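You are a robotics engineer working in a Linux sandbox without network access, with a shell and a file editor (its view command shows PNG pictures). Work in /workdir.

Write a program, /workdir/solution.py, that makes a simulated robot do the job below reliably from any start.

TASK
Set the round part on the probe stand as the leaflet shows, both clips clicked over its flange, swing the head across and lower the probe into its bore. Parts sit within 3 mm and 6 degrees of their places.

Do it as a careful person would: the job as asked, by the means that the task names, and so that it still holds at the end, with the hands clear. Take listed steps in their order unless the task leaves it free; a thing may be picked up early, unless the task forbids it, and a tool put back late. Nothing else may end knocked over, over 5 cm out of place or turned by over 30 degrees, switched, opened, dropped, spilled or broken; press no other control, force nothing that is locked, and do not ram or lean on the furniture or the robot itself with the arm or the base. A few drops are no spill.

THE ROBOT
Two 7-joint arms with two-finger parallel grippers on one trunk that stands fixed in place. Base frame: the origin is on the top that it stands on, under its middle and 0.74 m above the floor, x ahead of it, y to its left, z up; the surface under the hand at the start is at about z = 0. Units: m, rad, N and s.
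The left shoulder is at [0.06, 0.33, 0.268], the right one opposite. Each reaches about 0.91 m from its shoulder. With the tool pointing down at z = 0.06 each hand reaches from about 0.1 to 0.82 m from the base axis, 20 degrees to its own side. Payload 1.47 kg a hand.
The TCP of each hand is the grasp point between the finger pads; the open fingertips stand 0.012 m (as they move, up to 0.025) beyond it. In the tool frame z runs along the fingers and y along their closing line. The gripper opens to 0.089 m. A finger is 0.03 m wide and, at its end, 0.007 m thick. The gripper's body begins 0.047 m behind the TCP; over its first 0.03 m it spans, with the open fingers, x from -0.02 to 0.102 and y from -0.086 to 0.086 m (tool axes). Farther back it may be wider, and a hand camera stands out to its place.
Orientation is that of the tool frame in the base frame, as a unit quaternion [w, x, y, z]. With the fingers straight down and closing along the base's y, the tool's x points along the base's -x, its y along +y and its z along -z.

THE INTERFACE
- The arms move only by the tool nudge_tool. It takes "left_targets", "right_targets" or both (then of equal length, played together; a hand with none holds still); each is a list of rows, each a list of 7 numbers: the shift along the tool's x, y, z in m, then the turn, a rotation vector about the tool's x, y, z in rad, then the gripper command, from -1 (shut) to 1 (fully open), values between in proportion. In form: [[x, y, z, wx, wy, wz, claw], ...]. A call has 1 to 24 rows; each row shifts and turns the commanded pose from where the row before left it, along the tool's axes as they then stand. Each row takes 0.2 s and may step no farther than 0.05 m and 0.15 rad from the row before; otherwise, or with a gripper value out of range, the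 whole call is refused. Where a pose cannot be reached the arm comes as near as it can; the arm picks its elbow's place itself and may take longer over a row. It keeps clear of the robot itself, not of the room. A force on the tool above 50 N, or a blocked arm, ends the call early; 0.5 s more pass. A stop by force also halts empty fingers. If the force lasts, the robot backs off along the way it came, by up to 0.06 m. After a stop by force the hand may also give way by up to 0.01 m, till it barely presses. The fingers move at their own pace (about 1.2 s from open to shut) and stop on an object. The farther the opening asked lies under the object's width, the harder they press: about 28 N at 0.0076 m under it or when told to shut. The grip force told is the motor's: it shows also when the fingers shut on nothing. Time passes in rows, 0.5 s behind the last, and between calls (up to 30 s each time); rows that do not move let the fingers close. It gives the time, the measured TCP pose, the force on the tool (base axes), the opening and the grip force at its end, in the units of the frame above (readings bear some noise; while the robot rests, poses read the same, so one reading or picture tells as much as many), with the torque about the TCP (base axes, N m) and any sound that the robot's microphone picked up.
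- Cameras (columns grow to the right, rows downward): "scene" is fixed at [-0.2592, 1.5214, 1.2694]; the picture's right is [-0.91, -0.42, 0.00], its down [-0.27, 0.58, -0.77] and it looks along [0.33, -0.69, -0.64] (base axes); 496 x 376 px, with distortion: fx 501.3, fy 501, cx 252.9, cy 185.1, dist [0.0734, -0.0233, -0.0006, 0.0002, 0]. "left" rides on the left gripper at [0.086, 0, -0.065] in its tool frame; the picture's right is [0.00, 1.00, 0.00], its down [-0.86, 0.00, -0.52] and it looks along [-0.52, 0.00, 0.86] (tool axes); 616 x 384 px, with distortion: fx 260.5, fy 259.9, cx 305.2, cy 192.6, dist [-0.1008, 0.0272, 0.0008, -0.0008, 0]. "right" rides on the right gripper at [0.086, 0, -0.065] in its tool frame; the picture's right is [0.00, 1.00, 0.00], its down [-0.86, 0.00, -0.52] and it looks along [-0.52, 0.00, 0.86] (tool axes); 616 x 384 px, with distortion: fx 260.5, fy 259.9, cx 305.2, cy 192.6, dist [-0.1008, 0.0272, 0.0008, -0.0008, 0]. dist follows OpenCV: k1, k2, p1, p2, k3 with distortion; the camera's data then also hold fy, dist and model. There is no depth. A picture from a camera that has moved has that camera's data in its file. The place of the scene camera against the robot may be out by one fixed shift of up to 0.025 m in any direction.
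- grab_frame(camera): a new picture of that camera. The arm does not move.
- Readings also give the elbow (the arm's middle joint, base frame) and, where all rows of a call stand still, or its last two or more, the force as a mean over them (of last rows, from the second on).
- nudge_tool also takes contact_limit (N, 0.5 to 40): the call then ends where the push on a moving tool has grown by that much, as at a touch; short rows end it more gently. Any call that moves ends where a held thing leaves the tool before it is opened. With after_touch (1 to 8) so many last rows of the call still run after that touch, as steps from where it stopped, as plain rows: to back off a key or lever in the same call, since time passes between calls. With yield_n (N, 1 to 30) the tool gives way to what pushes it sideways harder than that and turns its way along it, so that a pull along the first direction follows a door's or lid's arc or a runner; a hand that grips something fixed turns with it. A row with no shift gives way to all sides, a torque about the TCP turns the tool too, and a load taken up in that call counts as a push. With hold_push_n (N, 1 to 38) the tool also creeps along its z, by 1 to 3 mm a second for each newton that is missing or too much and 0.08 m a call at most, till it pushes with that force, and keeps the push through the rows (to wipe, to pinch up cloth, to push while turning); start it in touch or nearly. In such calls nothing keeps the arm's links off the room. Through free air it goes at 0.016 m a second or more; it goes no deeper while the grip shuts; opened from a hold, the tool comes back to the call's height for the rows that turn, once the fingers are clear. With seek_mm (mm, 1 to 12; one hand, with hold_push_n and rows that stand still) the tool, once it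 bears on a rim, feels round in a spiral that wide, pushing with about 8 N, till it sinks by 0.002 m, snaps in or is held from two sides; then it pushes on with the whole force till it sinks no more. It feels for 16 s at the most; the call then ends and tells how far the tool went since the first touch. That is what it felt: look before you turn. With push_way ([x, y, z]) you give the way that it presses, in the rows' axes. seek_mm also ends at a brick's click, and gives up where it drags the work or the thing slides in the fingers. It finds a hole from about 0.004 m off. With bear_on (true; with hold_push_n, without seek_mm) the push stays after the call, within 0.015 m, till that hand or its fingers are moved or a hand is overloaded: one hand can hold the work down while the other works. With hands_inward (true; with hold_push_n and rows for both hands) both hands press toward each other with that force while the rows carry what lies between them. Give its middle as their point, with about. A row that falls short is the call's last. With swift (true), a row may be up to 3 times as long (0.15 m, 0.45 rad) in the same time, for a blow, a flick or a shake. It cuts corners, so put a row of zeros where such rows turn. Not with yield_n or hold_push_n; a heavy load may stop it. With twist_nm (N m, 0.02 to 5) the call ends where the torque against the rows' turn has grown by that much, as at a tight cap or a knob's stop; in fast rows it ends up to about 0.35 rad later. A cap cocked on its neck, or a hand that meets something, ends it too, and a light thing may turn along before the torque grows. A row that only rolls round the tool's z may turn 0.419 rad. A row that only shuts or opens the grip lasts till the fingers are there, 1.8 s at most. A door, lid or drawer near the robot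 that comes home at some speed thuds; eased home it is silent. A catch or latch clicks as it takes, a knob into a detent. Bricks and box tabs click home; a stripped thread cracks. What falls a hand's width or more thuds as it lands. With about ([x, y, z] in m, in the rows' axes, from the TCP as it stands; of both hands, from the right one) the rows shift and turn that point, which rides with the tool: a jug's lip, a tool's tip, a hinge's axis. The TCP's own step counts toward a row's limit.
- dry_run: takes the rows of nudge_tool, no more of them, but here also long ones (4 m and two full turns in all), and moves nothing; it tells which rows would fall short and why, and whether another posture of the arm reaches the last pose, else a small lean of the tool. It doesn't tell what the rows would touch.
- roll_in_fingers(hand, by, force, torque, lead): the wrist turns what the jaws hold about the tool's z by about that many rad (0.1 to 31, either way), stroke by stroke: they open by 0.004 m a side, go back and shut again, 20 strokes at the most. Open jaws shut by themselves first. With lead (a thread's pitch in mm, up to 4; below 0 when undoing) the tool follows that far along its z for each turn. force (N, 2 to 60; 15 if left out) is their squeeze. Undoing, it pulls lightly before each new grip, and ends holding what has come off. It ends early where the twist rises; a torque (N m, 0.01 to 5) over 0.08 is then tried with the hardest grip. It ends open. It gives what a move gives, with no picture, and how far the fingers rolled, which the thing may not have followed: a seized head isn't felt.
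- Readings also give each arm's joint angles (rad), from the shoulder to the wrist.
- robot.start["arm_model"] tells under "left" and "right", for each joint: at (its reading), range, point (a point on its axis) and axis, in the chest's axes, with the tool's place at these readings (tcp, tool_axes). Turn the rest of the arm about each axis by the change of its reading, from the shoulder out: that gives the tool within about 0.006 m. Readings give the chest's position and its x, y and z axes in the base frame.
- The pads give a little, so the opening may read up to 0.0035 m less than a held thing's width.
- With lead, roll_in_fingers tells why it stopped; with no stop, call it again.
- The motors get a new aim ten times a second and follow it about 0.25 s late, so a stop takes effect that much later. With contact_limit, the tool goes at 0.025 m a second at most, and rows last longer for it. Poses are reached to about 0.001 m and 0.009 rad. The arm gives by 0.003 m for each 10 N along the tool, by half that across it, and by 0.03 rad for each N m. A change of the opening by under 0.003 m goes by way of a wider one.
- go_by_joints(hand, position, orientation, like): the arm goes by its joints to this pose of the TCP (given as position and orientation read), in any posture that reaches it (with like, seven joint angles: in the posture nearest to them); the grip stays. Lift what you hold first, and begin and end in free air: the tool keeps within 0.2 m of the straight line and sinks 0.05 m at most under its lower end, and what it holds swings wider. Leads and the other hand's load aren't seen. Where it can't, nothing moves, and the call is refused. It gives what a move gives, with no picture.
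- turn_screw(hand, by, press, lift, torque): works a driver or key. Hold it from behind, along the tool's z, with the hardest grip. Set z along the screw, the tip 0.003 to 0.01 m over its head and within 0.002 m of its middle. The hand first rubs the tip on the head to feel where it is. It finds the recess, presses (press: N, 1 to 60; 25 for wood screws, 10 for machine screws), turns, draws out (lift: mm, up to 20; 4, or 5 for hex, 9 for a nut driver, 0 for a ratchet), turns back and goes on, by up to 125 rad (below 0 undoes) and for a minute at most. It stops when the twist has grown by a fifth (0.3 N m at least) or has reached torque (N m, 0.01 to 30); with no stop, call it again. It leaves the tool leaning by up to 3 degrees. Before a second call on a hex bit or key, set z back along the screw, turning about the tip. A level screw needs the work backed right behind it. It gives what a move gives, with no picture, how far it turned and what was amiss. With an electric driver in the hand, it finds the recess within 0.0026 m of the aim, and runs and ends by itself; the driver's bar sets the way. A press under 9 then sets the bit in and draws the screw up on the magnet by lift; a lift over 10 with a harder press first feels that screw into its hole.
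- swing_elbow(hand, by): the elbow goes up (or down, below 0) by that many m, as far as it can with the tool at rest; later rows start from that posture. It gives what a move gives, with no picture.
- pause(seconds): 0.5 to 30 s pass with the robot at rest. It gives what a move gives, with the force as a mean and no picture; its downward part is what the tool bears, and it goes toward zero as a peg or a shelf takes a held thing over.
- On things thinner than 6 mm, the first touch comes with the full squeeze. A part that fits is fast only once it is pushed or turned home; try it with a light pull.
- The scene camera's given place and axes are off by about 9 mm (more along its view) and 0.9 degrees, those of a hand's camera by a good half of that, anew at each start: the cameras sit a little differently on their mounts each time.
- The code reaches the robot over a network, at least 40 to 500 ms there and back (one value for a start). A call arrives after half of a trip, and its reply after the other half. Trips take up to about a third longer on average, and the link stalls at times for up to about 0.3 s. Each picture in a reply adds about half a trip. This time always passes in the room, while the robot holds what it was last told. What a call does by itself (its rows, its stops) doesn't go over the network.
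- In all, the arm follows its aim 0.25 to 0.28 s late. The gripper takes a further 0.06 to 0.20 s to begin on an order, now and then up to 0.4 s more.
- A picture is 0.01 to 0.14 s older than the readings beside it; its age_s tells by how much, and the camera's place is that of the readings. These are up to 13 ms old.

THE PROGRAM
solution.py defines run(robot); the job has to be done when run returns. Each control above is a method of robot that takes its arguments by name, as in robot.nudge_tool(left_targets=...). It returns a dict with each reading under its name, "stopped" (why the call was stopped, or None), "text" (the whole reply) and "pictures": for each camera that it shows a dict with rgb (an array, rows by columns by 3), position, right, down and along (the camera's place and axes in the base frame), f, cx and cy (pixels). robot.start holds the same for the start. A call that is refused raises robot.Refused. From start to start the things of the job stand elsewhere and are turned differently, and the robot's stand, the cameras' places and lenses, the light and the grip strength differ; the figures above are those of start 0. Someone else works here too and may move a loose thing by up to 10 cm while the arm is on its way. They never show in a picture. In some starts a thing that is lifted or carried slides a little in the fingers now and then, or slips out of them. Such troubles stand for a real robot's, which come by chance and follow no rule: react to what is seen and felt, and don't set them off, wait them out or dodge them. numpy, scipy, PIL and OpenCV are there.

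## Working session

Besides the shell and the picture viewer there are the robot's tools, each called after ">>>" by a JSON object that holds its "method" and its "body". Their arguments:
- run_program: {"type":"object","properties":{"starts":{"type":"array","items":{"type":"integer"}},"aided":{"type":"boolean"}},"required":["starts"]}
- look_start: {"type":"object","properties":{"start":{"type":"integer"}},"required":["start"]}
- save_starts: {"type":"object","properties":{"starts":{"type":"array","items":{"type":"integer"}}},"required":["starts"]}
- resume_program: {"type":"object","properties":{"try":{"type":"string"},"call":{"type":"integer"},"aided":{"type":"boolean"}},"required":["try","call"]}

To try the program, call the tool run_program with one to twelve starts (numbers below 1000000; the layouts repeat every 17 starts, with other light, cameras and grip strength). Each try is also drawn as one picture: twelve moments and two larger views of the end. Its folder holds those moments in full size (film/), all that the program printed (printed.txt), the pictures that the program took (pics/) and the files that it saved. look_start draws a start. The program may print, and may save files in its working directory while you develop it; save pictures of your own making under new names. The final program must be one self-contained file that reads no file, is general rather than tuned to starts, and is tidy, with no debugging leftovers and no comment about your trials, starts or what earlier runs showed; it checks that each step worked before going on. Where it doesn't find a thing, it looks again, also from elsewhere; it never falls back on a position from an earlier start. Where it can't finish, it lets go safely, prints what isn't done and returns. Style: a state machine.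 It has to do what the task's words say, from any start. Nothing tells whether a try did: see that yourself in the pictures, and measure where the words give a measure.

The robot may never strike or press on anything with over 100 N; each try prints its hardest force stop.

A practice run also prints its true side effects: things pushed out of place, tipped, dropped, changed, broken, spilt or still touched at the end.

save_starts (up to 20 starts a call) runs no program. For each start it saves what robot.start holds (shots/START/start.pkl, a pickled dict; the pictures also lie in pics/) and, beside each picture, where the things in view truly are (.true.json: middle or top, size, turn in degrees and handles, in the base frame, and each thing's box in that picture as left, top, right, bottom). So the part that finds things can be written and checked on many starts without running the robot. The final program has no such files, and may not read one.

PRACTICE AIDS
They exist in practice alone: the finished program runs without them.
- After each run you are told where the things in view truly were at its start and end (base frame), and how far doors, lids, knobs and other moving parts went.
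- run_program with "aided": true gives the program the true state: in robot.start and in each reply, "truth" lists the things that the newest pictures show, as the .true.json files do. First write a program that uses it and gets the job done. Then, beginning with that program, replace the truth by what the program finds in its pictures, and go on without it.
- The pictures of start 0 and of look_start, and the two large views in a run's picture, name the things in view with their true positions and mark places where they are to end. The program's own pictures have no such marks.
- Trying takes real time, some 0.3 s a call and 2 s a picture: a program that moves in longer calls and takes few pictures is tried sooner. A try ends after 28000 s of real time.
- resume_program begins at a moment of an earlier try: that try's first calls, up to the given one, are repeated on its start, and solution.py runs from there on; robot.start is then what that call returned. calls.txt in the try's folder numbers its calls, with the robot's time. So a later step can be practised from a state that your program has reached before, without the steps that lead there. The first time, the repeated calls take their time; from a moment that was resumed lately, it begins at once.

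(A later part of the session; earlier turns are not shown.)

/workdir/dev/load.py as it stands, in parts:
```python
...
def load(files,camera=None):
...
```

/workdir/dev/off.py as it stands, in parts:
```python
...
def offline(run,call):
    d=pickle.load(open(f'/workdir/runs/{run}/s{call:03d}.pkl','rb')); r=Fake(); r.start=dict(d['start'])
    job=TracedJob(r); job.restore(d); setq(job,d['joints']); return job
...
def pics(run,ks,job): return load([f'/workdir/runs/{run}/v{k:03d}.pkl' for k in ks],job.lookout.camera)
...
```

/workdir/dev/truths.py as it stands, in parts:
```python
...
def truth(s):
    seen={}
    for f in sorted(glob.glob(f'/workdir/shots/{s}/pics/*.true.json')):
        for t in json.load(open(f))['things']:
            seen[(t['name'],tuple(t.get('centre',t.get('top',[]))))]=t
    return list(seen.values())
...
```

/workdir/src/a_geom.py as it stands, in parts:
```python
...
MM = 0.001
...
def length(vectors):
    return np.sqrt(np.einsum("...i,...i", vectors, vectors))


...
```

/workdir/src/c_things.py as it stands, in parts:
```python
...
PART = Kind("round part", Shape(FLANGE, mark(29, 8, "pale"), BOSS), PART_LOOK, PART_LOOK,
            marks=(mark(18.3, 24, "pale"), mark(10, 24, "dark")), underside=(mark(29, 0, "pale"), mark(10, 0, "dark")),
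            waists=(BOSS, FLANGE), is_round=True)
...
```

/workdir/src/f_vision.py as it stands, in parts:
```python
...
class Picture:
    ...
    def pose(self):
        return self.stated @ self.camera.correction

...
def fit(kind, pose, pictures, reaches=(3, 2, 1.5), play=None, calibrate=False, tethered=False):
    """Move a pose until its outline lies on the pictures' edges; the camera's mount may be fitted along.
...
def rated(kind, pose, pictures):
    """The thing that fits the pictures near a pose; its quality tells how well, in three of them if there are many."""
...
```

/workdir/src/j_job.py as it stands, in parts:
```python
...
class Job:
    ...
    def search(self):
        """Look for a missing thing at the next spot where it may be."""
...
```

```bash
cd /workdir; ./lg 041_start106 | grep '^#' | grep -v 'STATE\|# load' | tail -60 | cut -c1-170; for r in runs/041_*; do echo $r; grep '^# review' $r/log.txt | head -6 | cut -c10-; done | head -90
```

```text
# height -0.1 -> -0.1 lim 2.0 off [0.3 0.7]
# check the round part 0.64 [ 0.9 1.7 0.1 0.2 -1.9 0. ]
# holder q0.75 mid [268.8 340.4 10. ] tilt 0.0 axis 0 x 0/0
# clip q0.66 mid [408.9 371.6 7. ] tilt 86.9 axis -164 x 107/-5
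# plan the left clip [264. 568.] 4.0 lean 6 90 width 16.0 lift [ 1. -4. 45.] at [-52.5 0. 20.5]
# height 8.8 -> -1.2 lim 4.0 off [-0.3 -0.1]
# check the left clip 0.67 [-0.6 0.4 0. 0. 0. -0.7]
# holder q0.75 mid [268.9 340.6 10. ] tilt 0.0 axis 0 x 0/0
# clip q0.61 mid [166. 419.2 7.2] tilt 88.5 axis 60 x -30/-4
# plan the table [ 36. 633.] 4.6 lean 19 19 width 12.5 lift [ 3. -2. 45.] at [-7.7 -0. 27.6]
# clip q0.63 mid [ 59.9 624.1 7.1] tilt 88.0 axis -0 x -90/-3
# plan the holder [305. 371.] 4.4 lean 8 80 width 16.0 lift [ 0. 0. 45.] at [-51.9 0. 29. ]
# height -1.6 -> -1.6 lim 2.0 off [-0.6 0.2]
# clip q0.56 mid [314.1 374. 32. ] tilt 0.0 axis 0 x 17/0
# plan the right clip [264. 468.] 1.7 lean 0 0 width 16.0 lift [ 0. 0. 45.] at [ 0. 0. 62.5]
# height 9.7 -> -0.1 lim 4.0 off [-0.3 -0. ]
# check the right clip 0.52 [ 0.1 -0.1 -0. 0. 0. -0.7]
# review centring pin 1 0.0 [-0.5 -0. 0. 0. 0. -0. ]
# review centring pin 2 0.57 [ 0.2 0.7 0. 0. 0. -0. ]
# review centring pin 3 0.0 [-0.1 -0.1 0. 0. 0. -0. ]
# review the round part 0.63 [ 0.5 1.8 -0.2 -0.8 -0.6 -0. ]
# review the left clip 0.57 [0. 0. 0. 0. 0. 0.7]
# review the right clip 0.53 [ 0.5 -0.3 0. 0. 0. 0.4]
# centring pin q0.52 mid [298.8 520. 45.5] tilt 171.8 axis 107 x 178/3
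# centring pin q0.67 mid [238.6 492.9 46.5] tilt 0.0 axis 0 x 135/0
# centring pin q0.59 mid [238.7 493.3 46.5] tilt 0.0 axis 0 x -149/0
# centring pin q0.58 mid [238.6 493.1 46.5] tilt 0.0 axis 0 x -115/0
# plan the table [ 60. 624.] 1.5 lean 10 10 width 12.0 lift [ 0. 0. 45.] at [15.6 -0. 39.6]
# centring pin q0.71 mid [ 59.9 624. 18.5] tilt 0.0 axis -161 x -171/-0
# cpu 15
# plan the table [144. 648.] 1.7 lean 0 0 width 12.0 lift [50. 8. 35.] at [ 0. -0. 27.9]
# centring pin q0.74 mid [143.9 647.7 18.5] tilt 0.0 axis -174 x 71/0
# plan centring pin 1 [300. 518.] 1.8 lean 20 20 width 12.0 lift [-0. 0. 45.] at [19.2 -0. 37.2]
# height 36.8 -> 34.3 lim 3.9 off [2. 4.1]
# SETBACK the centring pin does not go into its hole
# centring pin q0.74 mid [144.8 648.1 18.5] tilt 0.0 axis 35 x -77/0
# plan centring pin 1 [300. 518.] 3.6 lean 20 20 width 12.0 lift [-0. 0. 45.] at [19.2 0. 37.2]
# height 36.9 -> 27.2 lim 4.3 off [-2.4 3.6]
# SETBACK the centring pin does not go into its hole
# centring pin q0.72 mid [163.4 656.2 6. ] tilt 90.0 axis 31 x 121/-29
# plan the table [366. 199.] 1.2 lean 0 0 width 12.0 lift [ 0. -0. 45.] at [-21. -0. 21.9]
# centring pin q0.72 mid [372.4 214.7 6. ] tilt 90.0 axis 70 x 160/-29
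# plan the holder [305. 371.] 6.1 lean 60 30 width 12.0 lift [ 0. -0. 45.] at [ 1.5 -0. 43.1]
# height 3.1 -> 3.1 lim 7.8 off [-1.1 -0.3]
# centring pin q0.65 mid [304.6 370.7 26.5] tilt 0.0 axis 0 x -123/0
# plan centring pin 1 [300. 518.] 5.5 lean 20 20 width 12.0 lift [ 0. 0. 45.] at [19.2 0. 38.7]
# height 37.0 -> 24.9 lim 2.5 off [3.9 2.5]
# SETBACK the centring pin does not go into its hole
# height 10.6 -> 1.8 lim 2.0 off [1.7 0.3]
# centring pin q0.68 mid [304.1 368.3 26.5] tilt 0.0 axis 0 x -50/0
# plan centring pin 1 [300. 518.] 7.3 lean 20 20 width 12.0 lift [ 0. 0. 45.] at [19.2 0. 38.7]
# height 36.7 -> 34.4 lim 2.5 off [ 0.2 -4.9]
# SETBACK the centring pin does not go into its hole
# height 10.8 -> 0.5 lim 2.0 off [-0.6 0.2]
# centring pin q0.67 mid [304. 368.8 26.5] tilt 0.0 axis 0 x -35/0
# plan the table [372. 216.] 1.0 lean 0 0 width 12.0 lift [ 0. 0. 45.] at [ 9. 0. 41.4]
# centring pin q0.74 mid [372.8 215.4 18.5] tilt 0.0 axis 17 x 113/0
# plan centring pin 1 [300. 518.] 5.2 lean 40 40 width 12.0 lift [ 0. 0. 45.] at [-25.5 0. 27.5]
# height 36.9 -> 34.0 lim 7.7 off [2.5 3.8]
# SETBACK the centring pin does not go into its hole
runs/041_start102
centring pin 1 0.54 [-0.8  0.1 -0.   0.   0.  -0. ]
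centring pin 2 0.66 [-0.3  0.7  0.   0.   0.  -0. ]
centring pin 3 0.0 [-0.1  0.4 -0.   0.   0.  -0. ]
the round part 0.61 [-0.6  0.1 -0.2 -0.4 -0.6 -0. ]
the left clip 0.58 [ 0.  -0.4  0.   0.   0.   1.5]
the right clip 0.59 [ 0.5  0.4  0.   0.   0.  -1.2]
runs/041_start103
centring pin 1 0.57 [ 0.1 -0.  -0.   0.   0.   0. ]
centring pin 2 0.62 [-0.2  0.8 -0.   0.   0.  -0. ]
centring pin 3 0.0 [-1.3 -1.5  0.   0.   0.   0. ]
the round part 0.6 [-1.2 -1.6 -0.5  0.4 -0.1  0. ]
the left clip 0.67 [ 0.1 -0.2 -0.   0.   0.   1.1]
the right clip 0.63 [-0.1  0.   0.   0.   0.   0.8]
runs/041_start104
centring pin 1 0.5 [ 0.1  0.3  0.   0.   0.  -0. ]
centring pin 2 0.55 [-0.  -0.1  0.   0.   0.  -0. ]
centring pin 3 0.57 [-0. -0.  0.  0.  0. -0.]
the round part 0.59 [ 0.5  0.5 -0.4  0.9  0.6 -0. ]
the left clip 0.61 [ 0.8 -0.1  0.   0.   0.   0.6]
the right clip 0.6 [-0.  -0.2  0.   0.   0.  -0.9]
runs/041_start105
centring pin 1 0.55 [ 0.2 -0.1 -0.   0.   0.  -0. ]
centring pin 2 0.57 [ 0.2 -0.   0.   0.   0.  -0. ]
centring pin 3 0.55 [ 0.2 -0.1 -0.   0.   0.   0. ]
the round part 0.62 [-0.2  0.1 -0.3  0.4 -0.8  0. ]
the left clip 0.59 [ 0.5 -0.3  0.   0.   0.   1.2]
the right clip 0.58 [-0.3  0.3  0.   0.   0.  -1.5]
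runs/041_start106
centring pin 1 0.0 [-0.5 -0.   0.   0.   0.  -0. ]
centring pin 2 0.57 [ 0.2  0.7  0.   0.   0.  -0. ]
centring pin 3 0.0 [-0.1 -0.1  0.   0.   0.  -0. ]
the round part 0.63 [ 0.5  1.8 -0.2 -0.8 -0.6 -0. ]
the left clip 0.57 [0.  0.  0.  0.  0.  0.7]
the right clip 0.53 [ 0.5 -0.3  0.   0.   0.   0.4]
runs/041_start107
centring pin 1 0.39 [0.1 0.1 0.  0.  0.  0. ]
centring pin 2 0.57 [ 0.4 -0.6  0.   0.   0.   0. ]
centring pin 3 0.64 [ 0.  -0.6  0.   0.   0.   0. ]
the round part 0.62 [ 0.9 -0.  -0.6  0.8 -0.8  0. ]
the left clip 0.66 [ 0.5 -0.1  0.   0.   0.  -0.4]
the right clip 0.61 [ 0.2  0.5  0.   0.   0.  -1.6]
runs/041_start108
centring pin 1 0.52 [ 0.1 -0.2  0.   0.   0.   0. ]
centring pin 2 0.55 [0.3 0.3 0.  0.  0.  0. ]
centring pin 3 0.0 [0.7 0.4 0.  0.  0.  0. ]
the round part 0.63 [ 0.5 -0.8  0.  -1.3 -0.5 -0. ]
the left clip 0.62 [ 0.3 -0.  -0.   0.   0.  -0.6]
the right clip 0.57 [ 1.  -0.2  0.   0.   0.   3.9]
runs/041_start109
centring pin 1 0.0 [ 0.3 -0.6  0.   0.   0.   0. ]
centring pin 2 0.56 [ 0.2  0.6  0.   0.   0.  -0. ]
centring pin 3 0.0 [-0.4  0.1  0.   0.   0.  -0. ]
the round part 0.67 [ 0.9  0.1 -0.2 -1.4 -0.9 -0. ]
the left clip 0.58 [-0.2 -0.2  0.   0.   0.   2. ]
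the right clip 0.52 [ 0.8  0.4  0.   0.   0.  -2.8]
runs/041_start110
centring pin 1 0.55 [-0.4 -0.1  0.   0.   0.   0. ]
centring pin 2 0.6 [-0.1  0.7  0.   0.   0.   0. ]
centring pin 3 0.0 [0.2 0.  0.  0.  0.  0. ]
the round part 0.67 [-0.6 -0.2 -0.3 -0.7 -0.5 -0. ]
the left clip 0.58 [-0.3  0.1  0.   0.   0.   1.4]
the right clip 0.55 [ 0.8 -0.2  0.   0.   0.   0. ]
runs/041_start111
centring pin 1 0.62 [0.5 0.5 0.  0.  0.  0. ]
centring pin 2 0.57 [-0.3  0.1  0.   0.   0.   0. ]
centring pin 3 0.56 [ 0.3  0.2 -0.   0.   0.   0. ]
the round part 0.61 [ 0.8  2.7 -0.2  1.5  0.2 -0. ]
the left clip 0.55 [ 0.4  0.2  0.   0.   0.  -0.3]
the right clip 0.57 [ 0.3 -0.1  0.   0.   0.  -0.6]
runs/041_start112
centring pin 1 0.0 [ 0.3 -0.6 -0.   0.   0.   0. ]
centring pin 2 0.61 [0.2 0.1 0.  0.  0.  0. ]
centring pin 3 0.0 [-0.2 -0.4  0.   0.   0.   0. ]
the round part 0.58 [-0.2 -0.6  0.3 -1.7 -0.9 -0. ]
the left clip 0.59 [ 0.1 -0.   0.   0.   0.   2.5]
the right clip 0.58 [-0.1 -0.2  0.   0.   0.  -0.1]
runs/041_start113
centring pin 1 0.0 [0.2 0.4 0.  0.  0.  0. ]
centring pin 2 0.55 [ 0.3 -0.1  0.   0.   0.   0. ]
centring pin 3 0.58 [-0.5  0.2  0.   0.   0.   0. ]
the round part 0.61 [-0.5 -0.6  0.1  1.6  0.3 -0. ]
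the left clip 0.56 [-0.   0.2  0.   0.   0.   2.3]
the right clip 0.57 [ 0.5 -0.1  0.   0.   0.  -0.3]
```

```bash
cd /workdir; grep -n 'SETBACK' runs/041_*/log.txt | cut -c1-150; ./lg 041_start103 | grep -B14 -A2 'does not keep' | cut -c1-220 | head -40
```

```text
runs/041_start103/log.txt:468:# SETBACK the fingers did not close on the clip
runs/041_start103/log.txt:600:# SETBACK the arm does not keep to its route
runs/041_start103/log.txt:650:# SETBACK the hand is caught, or has lost its load
runs/041_start103/log.txt:797:# SETBACK the left clip has sprung out again
runs/041_start103/log.txt:851:# SETBACK the left clip has sprung out again
runs/041_start103/log.txt:1141:# SETBACK the hand cannot get at the centring pin from above
runs/041_start104/log.txt:392:# SETBACK the round part does not sit as it should
runs/041_start104/log.txt:654:# SETBACK the hand is caught, or has lost its load
runs/041_start106/log.txt:750:# SETBACK the centring pin does not go into its hole
runs/041_start106/log.txt:803:# SETBACK the centring pin does not go into its hole
runs/041_start106/log.txt:934:# SETBACK the centring pin does not go into its hole
runs/041_start106/log.txt:989:# SETBACK the centring pin does not go into its hole
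runs/041_start106/log.txt:1072:# SETBACK the centring pin does not go into its hole
runs/041_start107/log.txt:489:# SETBACK no clip is to be seen
runs/041_start108/log.txt:638:# SETBACK the arm does not keep to its route
488 t794.5 go -> [360.5 20.1 94.8] F [0.4, 0.2, 0.9] gap 13.9 28.0 [ 1.1 -0. -0.3 2.6 0.4 0.3 -0.3]
489 t795.5 go -> [360.5 20.1 94.8] F [-0.7, 0.4, -0.3] gap 13.9 27.6 [ 1.1 -0. -0.3 2.6 0.4 0.3 -0.3]
490 t796.5 go -> [360.5 20.1 94.8] F [0.5, -0.3, -0.4] gap 13.9 27.9 [ 1.1 -0. -0.3 2.6 0.4 0.3 -0.3]
491 t797.4 go -> [360.5 20.1 94.8] F [0.0, -0.2, -0.4] gap 13.9 28.1 [ 1.1 -0. -0.3 2.6 0.4 0.3 -0.3]
492 t798.4 go -> [360.5 20.1 94.8] F [0.3, 0.6, 0.0] gap 13.9 28.1 [ 1.1 -0. -0.3 2.6 0.4 0.3 -0.3]
493 t799.4 go -> [360.5 20.1 94.8] F [0.3, -0.7, -0.5] gap 13.9 28.3 [ 1.1 -0. -0.3 2.6 0.4 0.3 -0.3]
494 t800.3 go -> [360.5 20.1 94.8] F [0.3, 0.9, -0.7] gap 13.9 28.1 [ 1.1 -0. -0.3 2.6 0.4 0.3 -0.3]
495 t801.3 go -> [360.5 20.1 94.8] F [-0.8, 0.9, -0.8] gap 13.9 27.4 [ 1.1 -0. -0.3 2.6 0.4 0.3 -0.3]
496 t802.3 go -> [360.5 20.1 94.8] F [-1.3, -0.4, 0.2] gap 13.9 28.1 [ 1.1 -0. -0.3 2.6 0.4 0.3 -0.3]
497 t803.3 go -> [360.5 20.1 94.8] F [-0.6, 0.1, -0.4] gap 13.9 28.0 [ 1.1 -0. -0.3 2.6 0.4 0.3 -0.3]
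498 t804.2 go -> [360.5 20.1 94.8] F [-0.4, 0.1, -0.2] gap 13.9 28.3 [ 1.1 -0. -0.3 2.6 0.4 0.3 -0.3]
499 t805.2 go -> [360.5 20.1 94.8] F [0.6, -1.1, -0.2] gap 13.9 27.7 [ 1.1 -0. -0.3 2.6 0.4 0.3 -0.3]
500 t806.2 go -> [360.5 20.1 94.8] F [0.5, -0.1, 0.3] gap 13.9 27.8 [ 1.1 -0. -0.3 2.6 0.4 0.3 -0.3]
501 t807.1 go -> [360.5 20.1 94.8] F [-0.2, 0.9, -0.6] gap 13.9 28.2 [ 1.1 -0. -0.3 2.6 0.4 0.3 -0.3]
# SETBACK the arm does not keep to its route
# STATE recover call 501
502 t809.4 go -> [200.6 60.4 93.9] F [0.1, -0.7, -0.2] gap 13.9 28.1 [ 1.1 -0.4 -0.1 2.9 0.4 0.6 -1.3]
```

```bash
cd /workdir; ./lg 041_start111 | grep '^#' | grep -v '# load' | tail -32 | cut -c1-170; ls runs/041_start111 | grep -v 'pkl'; for r in runs/041_*; do grep -h 'check the round' $r/log.txt | tr '\n' ' '; echo; done
```

```text
# height 11.2 -> 0.1 lim 2.0 off [-0.9 0.2]
# STATE inspect call 427
# clip q0.59 mid [303.9 354.1 32. ] tilt 0.0 axis 0 x -177/0
# STATE plan call 437
# plan the right clip [265. 468.] 1.8 lean 10 10 width 16.0 lift [ 0. 0. 45.] at [-7. -0. 60.4]
# STATE pick call 437
# STATE put call 444
# height 11.2 -> 1.0 lim 4.0 off [ 0.2 -0.4]
# STATE check call 455
# check the right clip 0.56 [ 0.3 -0.3 -0. 0. 0. -0.3]
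# STATE choose call 465
# STATE review call 465
# review centring pin 1 0.62 [0.5 0.5 0. 0. 0. 0. ]
# review centring pin 2 0.57 [-0.3 0.1 0. 0. 0. 0. ]
# review centring pin 3 0.56 [ 0.3 0.2 -0. 0. 0. 0. ]
# review the round part 0.61 [ 0.8 2.7 -0.2 1.5 0.2 -0. ]
# review the left clip 0.55 [ 0.4 0.2 0. 0. 0. -0.3]
# review the right clip 0.57 [ 0.3 -0.1 0. 0. 0. -0.6]
# STATE choose call 477
# STATE inspect call 477
# round part q0.61 mid [265.3 520.8 60.7] tilt 2.7 axis 135 x 0/2
# STATE plan call 495
# STATE adjust call 495
# STATE check call 505
# check the round part 0.53 [ 0.8 -1.7 0.2 -2.9 -1.6 -0. ]
# STATE choose call 514
# STATE swing call 514
# head 0.85 [-0.2 0.5] now [91.4 0.2]
# STATE lower call 529
# head 0.87 [90.3 0.1] now [90. 49.8]
# STATE finish call 544
# head 0.78 [ 90.1 -50.1] now [90.1 50.1]
calls.txt
film
film.png
log.txt
pics
printed.txt
solution.py
# check the round part 0.54 [-1.2  0.3 -0.1  1.1  0.1 -0. ] 
# check the round part 0.64 [-1.2 -0.9  0.7  2.4 -0.1  0. ] 
# check the round part 0.16 [-5.   6.5  3.5  6.   9.9 -0.5] # check the round part 0.55 [ 0.5  0.8  0.2  1.9 -0.8  0. ] 
# check the round part 0.57 [ 0.1 -0.2 -0.1  0.1 -0.3  0. ] 
# check the round part 0.64 [ 0.9  1.7  0.1  0.2 -1.9  0. ] 
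# check the round part 0.57 [ 0.9  0.2 -0.5  1.1  0.1 -0. ] 
# check the round part 0.6 [ 0.1 -0.2 -0.   2.5  1.2 -0. ] 
# check the round part 0.54 [ 0.   1.1 -0.3  1.7  1.1 -0. ] 
# check the round part 0.58 [-0.9  0.8 -0.3  2.  -0.6  0. ] 
# check the round part 0.64 [ 1.4  1.1  0.1 -2.  -1.4 -0. ] # check the round part 0.53 [ 0.8 -1.7  0.2 -2.9 -1.6 -0. ] 
# check the round part 0.51 [-0.6  0.5  0.1  2.4 -0.5  0. ] 
# check the round part 0.6 [-0.8 -0.4  0.   2.4  1.1 -0. ] 
```

```bash
cd /workdir; cat dev/off.py; cat dev/routes.py | head -40
```

```text
exec(open('/workdir/dev/load.py').read())
_d=describe
exec(open('/workdir/dev/trace.py').read())
class Fake:
    class Refused(Exception): pass
    calls=0
    def note(s,*a): print('#',*[round(float(x),2) if isinstance(x,np.floating) else x for x in a])
def offline(run,call):
    d=pickle.load(open(f'/workdir/runs/{run}/s{call:03d}.pkl','rb')); r=Fake(); r.start=dict(d['start'])
    job=TracedJob(r); job.restore(d); setq(job,d['joints']); return job
def setq(job,q):
    T=KIN.frames(q)[0,6]; job.arm.reply={**job.arm.reply,'left_joint angles':q,'left_position':T[:3,3],'left_orientation':np.roll(Rotation.from_matrix(T[:3,:3]).as_quat(),1)}
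def pics(run,ks,job): return load([f'/workdir/runs/{run}/v{k:03d}.pkl' for k in ks],job.lookout.camera)
def last(run,i=-1): return int(sorted(glob.glob(f'/workdir/runs/{run}/s[0-9]*.pkl'))[i][-7:-4])
SURVEYS=[r.split('/')[-1] for r in sorted(glob.glob('/workdir/runs/02[12]_*')) if glob.glob(r+'/s0*.pkl')]
def truthof(P,name):
    L={}
    for p in P:
        for t in (p.truth['things'] if isinstance(p.truth,dict) else p.truth or []):
            if t['name']==name: L[tuple(np.round(t['centre'][:2],2))]=t
    return list(L.values())
def layout(k):
    d=pickle.load(open(f'/workdir/lay/s{k:03d}.pkl','rb')); r=Fake(); r.start=dict(d['start'])
    job=TracedJob(r); job.restore(d); setq(job,np.array([-.5,-.5,.1,2.2,0,1.4,1.])); return job
LAYOUTS=[int(f[-7:-4]) for f in sorted(glob.glob('/workdir/lay/s*.pkl'))]

def raw(run):
    f=open(f'/workdir/runs/{run}/raw.pkl','rb'); out={}
    try:
        while True: c=pickle.load(f); out[c[0]]=c[1:]
    except EOFError: return out
def poseof(r):
    T=shift(r['left_position']); T[:3,:3]=Rotation.from_quat(np.roll(r['left_orientation'],-1)).as_matrix(); return T
exec(open('/workdir/dev/off.py').read())
def stats(job,q,hand):
    q0=job.arm.joints; t0=time.process_time()
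    try: r=Route(job.pilot,q,hand)
    except NoWay: setq(job,q); return None
    P=[q0]+r.stops; Q=np.vstack([np.linspace(a,b,20) for a,b in zip(P,P[1:])]); X=KIN.frames(Q)[:,6,:3,3]; setq(job,q)
    return X[:,2].max()*1e3,length(np.diff(X,axis=0)).sum()*1e3,length(X[0]-X[-1])*1e3,sum(np.abs(a-b).max() for a,b in zip(P,P[1:])),time.process_time()-t0
def plan_layout(k):
    job=layout(k); out=[]; f=job.fitter; ALL=[]; T0=time.process_time()
    for seat in job.seats:
        kind=seat.kind; job.seat=seat
        if not job.loose(kind): continue
        thing=job.target=min(job.loose(kind),key=lambda t:-0.5*t.is_upright-0.3*t.quality)
        for _ in range(4):
            job.arm.opening=FULL_GAP
            for ang in (0,40):
                job.head.pose=job.head_pose(ang*DEG); tr=job.transfer_with(job.head.pose)
                if tr: break
            if not tr: out.append(f"{kind.name[:4]} NONE{(thing.middle[:2]*1e3).round()}"); break
            g=tr.goal; e=stats(job,tr.pick.joints,hand_spheres(tr.pick.opening)); job.world.things.remove(thing)
            job.arm.opening=0; job.arm.reply['left_finger_gap']=f.width=tr.pick.width; f.thing=thing; f.in_hand=inverse(tr.pick.hold)
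            a=f.access_with_load(g) or tr.put; s=stats(job,a.joints,f.loaded_hand())
            out.append(f"{kind.name[:2]}{'@' if ang else ''}{'S' if g is seat else 'H' if g.depth else 'T'}{tr.cost:.0f}"+('F' if abs(a.joints[4])>1.6 or abs(tr.pick.joints[4])>1.6 else '')+('' if e else ' NOWAY0')+(' NOWAY' if not s else f" z{s[0]:.0f} +{s[1]-s[2]:.0f}" if s[0]>190 or s[1]-s[2]>200 else ''))
            if s: ALL.append(s)
            if s and (s[0]>230 or s[1]-s[2]>400): out[-1]+=f'\n     {tr.pick.joints.round(1)}{(tr.pick.grip[:3,3]*1e3).round()} {a.joints.round(1)}{(a.grip[:3,3]*1e3).round()}\n'
            thing.pose=g.pose.copy(); job.world.things.append(thing)
            if g is seat: break
            if g.depth and not kind.is_round: thing.pose=a.grip@inverse(a.hold); thing.pose[2,3]=g.pose[2,3]
        thing.pose=seat.pose; seat.thing=thing
    print(k%17,' | '.join(out),f'[{time.process_time()-T0:.0f}s]',flush=True); return ALL
if __name__=='__main__':
    A=np.array(sum([plan_layout(k) for k in (LAYOUTS[int(sys.argv[1])::2] if len(sys.argv)==2 else map(int,sys.argv[2:]))],[]))
    print(len(A),'z',np.percentile(A[:,0],[50,75,90,100]).round(),'extra',np.percentile(A[:,1]-A[:,2],[50,75,90,100]).round(),'rad',np.percentile(A[:,3],[50,75,90,100]).round(1),'cpu',np.percentile(A[:,4],[50,90,100]).round(1))
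```

```bash
cd /workdir; cat runs/041_start111/printed.txt | tail -5; ls runs/041_start111/film; ls runs | tr '\n' ' '; ./lg 041_start111 495 505
```

```text
done: the part is clipped to the stand and the probe is in its bore
real 1204 cpu 127 seated 7
00_0s.png
01_41s.png
02_85s.png
03_122s.png
04_152s.png
05_212s.png
06_271s.png
07_386s.png
08_477s.png
09_662s.png
10_775s.png
11_881s.png
002_start0 003_start0 004_start0 005_start0 006_start0 007_start1 008_start1 009_start8 010_start0 011_start1 011_start12 011_start5 011_start8 012_start13 012_start4 012_start6 012_start8 013_start8 014_start8 015_start4 016_start4 017_start4 018_start4 018_start9 019_start4 020_start4 021_start17 021_start18 021_start19 021_start20 021_start22 021_start23 021_start24 021_start25 022_start26 022_start27 022_start28 022_start29 022_start30 022_start31 022_start32 022_start33 023_start36 023_start38 023_start39 023_start43 024_start4 025_start4 026_start38 026_start39 026_start40 026_start43 027_start38 027_start43 028_start4 029_start34 029_start35 029_start39 029_start40 029_start42 029_start44 030_start42 031_start42 032_start13 033_start34 034_start51 034_start52 034_start53 034_start54 034_start58 034_start60 035_start51 036_start53 037_start56 037_start62 037_start63 037_start64 037_start65 037_start66 037_start67 037_start68 038_start76 038_start81 038_start82 038_start85 039_start54 039_start58 039_start62 039_start67 040_start58 041_start102 041_start103 041_start104 041_start105 041_start106 041_start107 041_start108 041_start109 041_start110 041_start111 041_start112 041_start113 495 PIC v107
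# round part q0.61 mid [265.3 520.8 60.7] tilt 2.7 axis 135 x 0/2
# STATE plan call 495
# STATE adjust call 495
496 t793.8 nudge1 [0. 0. 0.] c-0.04 -> [305.2 531.3 242.3] F [0.1, 0.9, 0.2] gap 43.3 0.0
497 t795.2 go -> [283.8 528.2 211. ] F [0.0, 0.4, -0.3] gap 43.3 0.0 [-0.8 -0.5 0.1 2.6 0. 1.2 0.1]
498 t796.7 go -> [262.6 523.3 178.7] F [1.3, 1.0, -0.5] gap 43.3 0.1 [-0.9 -0.6 0.1 2.7 0.1 1. 0.7]
499 t797.7 go -> [264.7 521.9 128.9] F [-0.4, -0.4, -1.0] gap 43.3 0.2 [-0.9 -0.5 0.1 2.8 0.1 0.8 0.7]
500 PIC v108
501 t800.9 nudge10 [ 1.5 -1.5 44.9] c-0.04 {lim4.0} -> [264.4 521.3 84.3] F [0.3, -0.9, -0.9] gap 43.3 0.1
502 t802.1 nudge1 [0. 0. 0.] c-1.00 -> [264.5 521.3 84.4] F [-0.1, -0.9, 0.2] gap 37.8 21.1
503 t805.1 nudge12 [-3.7 0.2 -0.8] c-1.00 {lim13.0} -> [264.2 518.5 84.9] F [1.3, 0.0, 0.0] gap 37.8 21.1
504 t806.1 nudge1 [0. 0. 0.] c-0.04 -> [263.9 518.2 84.8] F [-0.4, -0.5, 0.1] gap 43.2 0.0
505 t808.9 nudge8 [ 0. -0. -45.2] c-0.04 {lim13.0} -> [264.8 518.5 130.7] F [0.1, -0.9, -0.1] gap 43.2 0.2
# STATE check call 505
```

```bash
cd /workdir; export OMP_NUM_THREADS=1; cat dev/load.py | head -40; cat > t.py <<'E'
import pickle,glob,re
for r in sorted(glob.glob('/workdir/runs/0[234]*')):
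    try: L=open(r+'/log.txt').read()
    except: continue
    fs=sorted(glob.glob(r+'/v*.pkl'))
    if not fs: continue
    d=pickle.load(open(fs[-1],'rb'))
    if d.get('truth') and 'check the round' in L: print(r.split('/')[-1], L.count('check the round'), L.count('review the round'))
E
python t.py
```

```text
import glob,pickle,time,sys
for _f in sorted(glob.glob('/workdir/src/*.py')): exec(compile(open(_f).read(),_f,'exec'))
np.set_printoptions(precision=3,suppress=True,linewidth=190)
S0=_S=pickle.load(open('/workdir/shots/0/start.pkl','rb'))
KIN=Kinematics(_S['arm_model']['left'],_S['chest position'])
def load(files,camera=None):
    out=[]
    for f in files:
        d=pickle.load(open(f,"rb"))
        if d["pic"]["rgb"].ndim<3: d["pic"]["rgb"]=cv2.imdecode(d["pic"]["rgb"],1)[:,:,::-1].copy()
        st=d['state']; camera=camera or Camera(d['pic'])
        T=shift(st['left_position']); T[:3,:3]=Rotation.from_quat(np.roll(st['left_orientation'],-1)).as_matrix()
        fs=finger_spheres(st['left_finger_gap']); c,r=KIN.link_spheres(KIN.frames(np.array(st['left_joint angles'])))
        p=Picture(camera,d['pic'],np.vstack([np.c_[apply(T,fs[:,:3]),fs[:,3]],np.c_[c[0],r]])); p.name=f.split('/')[-1][:-4]; p.tool=T; p.truth=d.get('truth'); p.state=st; out.append(p)
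    return out
def describe(t):
    R=t.pose[:3,:3]; return f"{t.kind.name} q{t.quality:.2f} mid {(t.middle*1e3).round(1)} tilt {np.arccos(R[2,2].clip(-1,1))/DEG:.1f} axis {heading(R[:,2])/DEG:.0f} x {heading(R[:,0])/DEG:.0f}/{np.arcsin(R[2,0].clip(-1,1))/DEG:.0f}"
def draw(p,things,scale=2,around=None,half=50):
    im=cv2.resize(p.rgb[:,:,::-1].astype(np.uint8),None,fx=scale,fy=scale,interpolation=cv2.INTER_CUBIC)
    for t in things:
        pts,n,seen,ok=p.edges(t.kind,t.pose,2.5)
        for uv,o in zip(p.project(apply(t.pose,pts)),ok): cv2.circle(im,tuple(((uv+.5)*scale*16-8).astype(int).tolist()),12,(255,255,0) if o else (255,0,255),-1,cv2.LINE_AA,4)
    if around is not None:
        c=((p.project(around).clip(-999,1999)+.5)*scale).astype(int); h=half*scale
        im=cv2.getRectSubPix(im,(2*h,2*h),(float(c[0]),float(c[1])))
    return im
def sheet(ims,n,out='/workdir/pics/a.png'):
    h=max(i.shape[0] for i in ims);w=max(i.shape[1] for i in ims)
    ims=[cv2.copyMakeBorder(i,0,h-i.shape[0],0,w-i.shape[1],0) for i in ims]
    while len(ims)%n: ims.append(ims[0]*0)
    cv2.imwrite(out,np.vstack([np.hstack(ims[i:i+n]) for i in range(0,len(ims),n)]))
def loadrun(run):
    P=load(sorted(glob.glob(f'/workdir/runs/{run}/v*.pkl'))); cam=P[0].camera; cam.learn_table(P[:4])
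    cam.correction,sp=pickle.load(open(f'/workdir/runs/{run}/calib.pkl','rb')); return P,Thing(STAND,sp)
034_start52 1 1
034_start53 1 0
034_start54 1 1
034_start58 1 1
034_start60 1 1
036_start53 2 1
037_start56 1 1
037_start62 1 1
037_start63 1 1
037_start66 1 1
037_start67 1 1
039_start54 1 0
039_start62 1 0
039_start67 1 0
040_start58 1 0
```

```bash
cd /workdir; export OMP_NUM_THREADS=1; cat > dev/partacc.py <<'E'
exec(open('/workdir/dev/off.py').read())
RUNS='034_start52 034_start53 034_start54 034_start58 034_start60 036_start53 037_start56 037_start62 037_start63 037_start66 037_start67 039_start54 039_start62 039_start67 040_start58'.split()
def episodes(run):
    ks=[]
    for l in open(f'/workdir/runs/{run}/log.txt'):
        if l.startswith('# STATE'): ks=[]; call=int(l.split()[-1])
        m=re.search(r'PIC v(\d+)',l)
        if m: ks.append(int(m[1]))
        if re.match('# (check|review) the round',l): yield l.split()[1],call,list(ks),l.strip()
CASES=[]
for run in RUNS:
    for what,call,ks,l in episodes(run):
        cs=[int(f[-7:-4]) for f in sorted(glob.glob(f'/workdir/runs/{run}/s[0-9]*.pkl'))]
        job=offline(run,max([c for c in cs if c<=call] or cs[:1])); P=pics(run,ks,job)
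        CASES.append((run,what,job,P))
if __name__=='__main__':
  for run,what,job,P in CASES:
    seat=job.seats[4]; T=[t for p in P for t in (p.truth['things'] if isinstance(p.truth,dict) else p.truth)]
    tp=[t for t in T if 'part' in t['name'] and length(np.array(t['centre'][:2])-seat.pose[:2,3])<.02]; tg=[t for t in T if 'stand' in t['name']]
    s=rated(PART,seat.pose,P)
    if not tp: print(run,what,'no truth'); continue
    c=np.array(tp[0]['centre'])
    flat=fit(PART,seat.pose,P,play=np.diag([4*MM,4*MM,0,0,0,0]))
    print(run,what,len(P),round(s.quality,2),'true-seat',((c-seat.pose[:3,3])[:2]*1e3).round(1),'seen-true',((s.pose[:3,3]-c)[:2]*1e3).round(1),'mid-true',((s.middle-c)*1e3).round(1),'flat-true',((flat[:3,3]-c)[:2]*1e3).round(1),'seat',(seat.pose[:2,3]*1e3).round(1))
  print(tp[0],tg[:1])
E
python dev/partacc.py
```

```text
034_start52 check 3 0.6 true-seat [-1.1  0.1] seen-true [0.5 1.6] mid-true [0.5 1.1 0.3] flat-true [0.5 1.1] seat [264.1 318.9]
034_start52 review 4 0.61 true-seat [-1.1  0.1] seen-true [0.7 1.2] mid-true [ 0.5  1.  -0.4] flat-true [0.6 1. ] seat [264.1 318.9]
034_start53 check 5 0.55 true-seat [ 0.7 -3.1] seen-true [-0.1  0.4] mid-true [-0.2  0.7  0.2] flat-true [-0.2  0.4] seat [264.3 318.1]
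034_start54 check 3 0.59 true-seat [-0.2  1.1] seen-true [0.9 0.7] mid-true [ 0.8  0.2 -0.3] flat-true [0.9 0.3] seat [264.2 417.9]
034_start54 review 4 0.61 true-seat [-0.2  1.1] seen-true [1.2 0.5] mid-true [ 1.1  0.3 -0.5] flat-true [1.1 0.3] seat [264.2 417.9]
034_start58 check 3 0.61 true-seat [ 0.4 -0. ] seen-true [-0.2  0.4] mid-true [-0.2  0.3 -0.6] flat-true [-0.3  0.3] seat [263.6 518. ]
034_start58 review 4 0.65 true-seat [ 0.4 -0. ] seen-true [-0.4 -0.3] mid-true [-0.6 -0.1 -0.2] flat-true [-0.5 -0.2] seat [263.6 518. ]
034_start60 check 3 0.6 true-seat [-0.5 -0.1] seen-true [ 0.4 -0.7] mid-true [-0.  -0.2  0.2] flat-true [-0.  0.] seat [263.5 518.1]
034_start60 review 4 0.65 true-seat [-0.5 -0.1] seen-true [-0.3  0.7] mid-true [-0.3  0.5 -0.2] flat-true [-0.3  0.5] seat [263.5 518.1]
036_start53 check 5 0.54 true-seat [ 0.7 -3.1] seen-true [-0.   0.2] mid-true [-0.2  0.7 -0. ] flat-true [-0.2  0.5] seat [264.3 318.1]
036_start53 check 3 0.51 true-seat [-0.3 -0.1] seen-true [0.8 0.1] mid-true [ 0.5 -0.1 -0.8] flat-true [ 0.7 -0.7] seat [264.3 318.1]
036_start53 review 4 0.59 true-seat [-0.3 -0.1] seen-true [ 0.3 -0.2] mid-true [ 0.4 -0.4 -0.6] flat-true [ 0.4 -0.3] seat [264.3 318.1]
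037_start56 check 3 0.51 true-seat [0.7 1. ] seen-true [-1.2  0.4] mid-true [-1.3  0.2 -0.7] flat-true [-1.3  0.4] seat [263.3 318. ]
037_start56 review 4 0.5 true-seat [0.7 1. ] seen-true [-1.1 -0.1] mid-true [-1.1 -0.2 -0.6] flat-true [-1.1 -0.3] seat [263.3 318. ]
037_start62 check 3 0.62 true-seat [-0.5 -0.2] seen-true [1.4 0.2] mid-true [1.  0.3 0. ] flat-true [0.9 0.3] seat [264.5 518.2]
037_start62 review 4 0.61 true-seat [-0.5 -0.2] seen-true [0.7 0.8] mid-true [ 0.7  0.6 -0.2] flat-true [0.7 0.7] seat [264.5 518.2]
037_start63 check 3 0.56 true-seat [-0.4 -0.5] seen-true [1.1 0.1] mid-true [ 1.2  0.  -0.2] flat-true [1.2 0. ] seat [264.4 418.5]
037_start63 review 4 0.55 true-seat [-0.4 -0.5] seen-true [0.9 0.1] mid-true [ 1.1  0.  -0.3] flat-true [1.  0.1] seat [264.4 418.5]
037_start66 check 3 0.61 true-seat [0.8 0.1] seen-true [0.1 0.6] mid-true [-0.5  0.6  0.2] flat-true [-0.2  0.3] seat [264.2 518.9]
037_start66 review 4 0.59 true-seat [-0.2 -0.9] seen-true [0.3 0.9] mid-true [ 0.5  0.8 -0.3] flat-true [0.5 0.9] seat [264.2 518.9]
037_start67 check 3 0.56 true-seat [ 0.1 -0.6] seen-true [ 0.  -0.3] mid-true [-0.1 -0.6 -0.6] flat-true [-0.2 -0.5] seat [263.9 417.6]
037_start67 review 4 0.6 true-seat [ 0.1 -0.6] seen-true [ 0.1 -0.7] mid-true [ 0.1 -0.7 -0.2] flat-true [ 0.1 -0.7] seat [263.9 417.6]
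039_start54 check 3 0.61 true-seat [-0.2  1. ] seen-true [ 0.8 -0.6] mid-true [ 0.7 -0.6 -0.1] flat-true [ 0.7 -0.6] seat [264.2 418. ]
039_start62 check 3 0.59 true-seat [-0.5 -0.2] seen-true [-0.   0.4] mid-true [-0.2  0.1  0.1] flat-true [-0.1  0.1] seat [264.5 518.2]
039_start67 check 3 0.6 true-seat [1.3 2.4] seen-true [-0.8 -0.9] mid-true [-0.7 -1.2  0.4] flat-true [-0.7 -1. ] seat [263.7 417.6]
040_start58 check 3 0.66 true-seat [0.5 0.1] seen-true [0.2 0.5] mid-true [ 0.1  0.4 -0.8] flat-true [0.1 0.4] seat [263.5 517.9]
{'name': 'round part', 'centre': [0.264, 0.518, 0.061], 'size': [0.058, 0.058, 0.024], 'yaw': 102.0, 'tilt': 0, 'foot_top_z': [0.049, 0.073]} []
```

```bash
cd /workdir; export OMP_NUM_THREADS=1; ./lg 041_start103 385 418 | cut -c1-200; ./lg 041_start108 | grep -n 'does not keep'; ./lg 041_start108 | awk '/does not keep/{exit} {a[NR]=$0} END{for(i=NR-104;i<NR-84;i++) print a[i]}' | cut -c1-200
```

```text
385 t674.9 nudge1 [0. 0. 0.] c1.00 -> [232. 126.2 142.8] F [0.4, -0.1, -0.1] gap 88.8 0.1
386 PIC v071
387 t677.3 go -> [228.3 129.3 142.5] F [0.8, 0.8, -0.5] gap 88.8 0.1 [ 1. -0.6 -0. 2.8 -0.1 1. -0.6]
388 t679.1 go -> [223.2 126.6 142.6] F [-0.1, 1.3, 0.4] gap 88.8 0.0 [ 1.1 -0.7 -0.1 2.9 -0.3 0.9 -1.4]
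389 PIC v072
390 t681.4 go -> [223.5 143.2 137.4] F [-0.6, -0.6, -0.5] gap 88.8 0.0 [ 0.9 -0.7 -0. 2.9 -0.1 1. -0.8]
391 t683.0 go -> [224.6 152.3 135.5] F [-0.3, -0.4, -0.2] gap 88.8 0.1 [ 0.7 -0.7 0. 2.9 0.2 1. -0.1]
392 t684.7 go -> [230.2 155.3 135.1] F [0.0, 0.4, -0.5] gap 88.8 0.1 [ 0.5 -0.7 0.1 2.9 0.4 1. 0.5]
393 t686.4 go -> [242.9 155. 139.2] F [0.3, 0.7, 0.4] gap 88.8 0.1 [ 0.3 -0.7 0.2 2.9 0.6 1. 1.2]
394 PIC v073
# holder q0.70 mid [228. 128.5 10. ] tilt 0.0 axis 0 x 30/0
# STATE inspect call 394
395 t688.8 go -> [145.6 86.6 95.4] F [-0.2, 1.0, -0.2] gap 88.8 0.0 [ 1. -0.4 0.2 2.9 0.3 0.8 0.7]
396 PIC v074
397 t690.8 go -> [155.9 91.3 105.6] F [-0.4, 0.0, 0.8] gap 88.8 0.0 [ 1.1 -0.5 0.1 2.8 0.1 0.9 0.2]
398 t692.8 go -> [168.3 96.4 95.7] F [-0.7, 0.4, 0.6] gap 88.8 0.1 [ 1.2 -0.4 0. 2.9 -0.2 0.8 -0.8]
399 PIC v075
400 t695.1 go -> [180.3 85.4 100.2] F [-0.1, -0.2, 0.2] gap 88.8 0.1 [ 1.4 -0.5 -0.2 2.9 -0.4 0.7 -1.6]
401 t696.9 go -> [171.2 73.1 95. ] F [-0.5, 0.3, -0.3] gap 88.8 0.2 [ 1.6 -0.6 -0.5 3. -0.6 0.6 -2.3]
402 PIC v076
# clip q0.64 mid [165.7 78.1 7. ] tilt 87.5 axis 48 x -42/-4
# STATE plan call 402
# plan the table [371. 12.] 2.9 lean 18 18 width 12.5 lift [ 3. -3. 45.] at [ 7.7 0. 27.6]
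# STATE pick call 402
403 t704.6 nudge1 [0. 0. 0.] c-0.54 -> [171.3 72.9 96.1] F [0.0, -0.6, 1.3] gap 20.0 0.0
404 t706.6 go -> [154.2 80.7 105. ] F [0.2, -0.1, 0.2] gap 20.0 0.1 [ 1.1 -0.5 -0. 2.9 0.2 0.8 -1.9]
405 t707.9 go -> [157.2 74.5 75.1] F [-0.5, 0.4, 0.4] gap 20.0 0.1 [ 0.9 -0.4 0.2 2.9 0.6 0.7 -1.8]
406 PIC v077
407 t711.4 nudge10 [-13.5 0. 42.9] c-0.54 {lim4.0} -> [154.7 77.5 29.9] F [0.0, 0.7, 0.6] gap 20.0 0.0
408 t712.5 nudge2 [ 0.5 -0.2 -0.3] c-0.54 {lim4.0} -> [155.7 77.2 30.8] F [-0.2, -0.4, 0.1] gap 20.0 0.1
409 t713.8 nudge1 [0. 0. 0.] c-1.00 -> [155.1 76.3 30.9] F [-0.1, 0.6, 0.6] gap 13.9 27.9
410 PIC v078
# load [-0.2 -0.1 0.2] [ 0. 0.2 -0. ]
411 t717.0 nudge7 [ 13.4 0. -42.5] c-1.00 {lim13.0} -> [157.2 75.2 75.4] F [0.4, 0.1, 0.0] gap 13.9 27.8
# STATE put call 411
412 t718.3 go -> [174.3 56.1 88.9] F [0.1, 0.4, -0.5] gap 13.9 27.8 [ 0.9 -0.4 0.2 2.9 0.6 0.6 -1.7]
413 t719.9 go -> [271.5 40.1 87.5] F [0.0, -0.1, -0.1] gap 13.9 28.1 [ 1. -0.2 -0.1 2.8 0.5 0.4 -1.1]
414 t721.8 go -> [361.6 23. 95. ] F [-0.3, -0.2, -0.3] gap 13.9 27.7 [ 1.1 -0. -0.3 2.6 0.3 0.3 -0.3]
415 t722.8 go -> [359.1 25.2 92.4] F [-0.6, 0.4, 0.7] gap 13.9 27.8 [ 1.1 -0. -0.3 2.6 0.3 0.2 -0.3]
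416 t723.8 go -> [358.6 26.1 92.5] F [0.3, 0.2, 0.1] gap 13.9 27.7 [ 1.1 -0. -0.3 2.6 0.3 0.2 -0.3]
417 t724.8 go -> [356.8 26.8 96.9] F [-0.1, -0.2, 0.1] gap 13.9 27.7 [ 1.1 -0.1 -0.3 2.6 0.3 0.3 -0.3]
418 t725.8 go -> [358.8 21.9 95.2] F [0.1, -0.5, -1.0] gap 13.9 27.7 [ 1.1 -0. -0.3 2.6 0.4 0.3 -0.3]
638:# SETBACK the arm does not keep to its route
437 t701.1 go -> [-30.9 139.1 347.6] F [-0.4, 1.2, -0.2] gap 88.9 0.0 [ 1.5 -0.8 0.2 2.3 0.3 1.8 2.5]
438 t702.3 go -> [ 43.2 144.8 245.3] F [-0.8, -0.2, -0.1] gap 88.9 0.0 [ 1.4 -0.4 -0.2 2.5 0.3 1.8 2.5]
439 t704.0 go -> [ 80.9 171.9 140.4] F [-0.5, -0.6, -0.1] gap 88.9 0.1 [ 1.7 0.2 -0.9 2.5 0.5 1.8 2.6]
440 t705.5 go -> [182.6 248.8 93.8] F [0.6, 0.2, -0.7] gap 88.9 0.1 [ 1.9 0.8 -1.6 2.6 0.7 1.7 2.7]
441 PIC v080
442 t707.2 go -> [157. 210.1 99.1] F [0.6, 0.3, -0.5] gap 88.9 0.1 [ 1.8 0.4 -1.3 2.6 0.5 1.6 2.2]
443 t708.9 go -> [ 78.9 205.4 112.2] F [-0.5, -0.3, -0.5] gap 88.9 0.0 [ 1.7 -0.1 -0.9 2.7 0.3 1.5 1.4]
444 t710.7 go -> [ 66.2 194.1 122.7] F [-0.2, -0.6, -0.1] gap 88.9 0.0 [ 1.6 -0.5 -0.4 2.8 0.1 1.4 0.5]
445 t711.9 go -> [ 81.2 226.3 107.2] F [-0.6, -0.3, 0.4] gap 88.9 0.1 [ 1.6 -0.6 -0.3 2.9 -0.1 1.4 0.2]
446 PIC v081
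# clip q0.51 mid [ 67.8 250.6 11.6] tilt 48.9 axis 158 x 157/-49
# STATE plan call 446
# plan the table [403. 57.] 4.5 lean 32 32 width 12.5 lift [-20. -14. 38.] at [ 1.5 0. 33.5]
# STATE pick call 446
447 t724.3 nudge1 [0. 0. 0.] c-0.54 -> [ 81.4 226.2 107.1] F [-0.5, 0.3, 0.8] gap 20.2 0.0
448 t726.0 go -> [ 74.7 222.2 103.4] F [0.1, 0.2, -0.4] gap 20.2 0.1 [ 2.1 -0.7 -0.5 3. -0.3 1.4 0.8]
449 t727.6 go -> [ 57.2 209.8 89.3] F [-0.1, -0.5, -0.5] gap 20.2 0.0 [ 2.7 -0.7 -0.8 3. -0.6 1.4 1.5]
450 t728.5 go -> [ 53.9 209.1 84.7] F [-0.2, 0.0, 0.4] gap 20.2 0.1 [ 2.7 -0.7 -0.7 3. -0.6 1.4 1.6]
451 t729.3 go -> [ 53.2 209.5 83.7] F [-0.1, 1.2, -1.1] gap 20.2 0.0 [ 2.7 -0.7 -0.7 3. -0.6 1.4 1.6]
452 t730.1 go -> [ 52.7 208.9 83.9] F [-0.6, 0.1, -0.1] gap 20.2 0.1 [ 2.7 -0.7 -0.7 3. -0.6 1.4 1.6]
```

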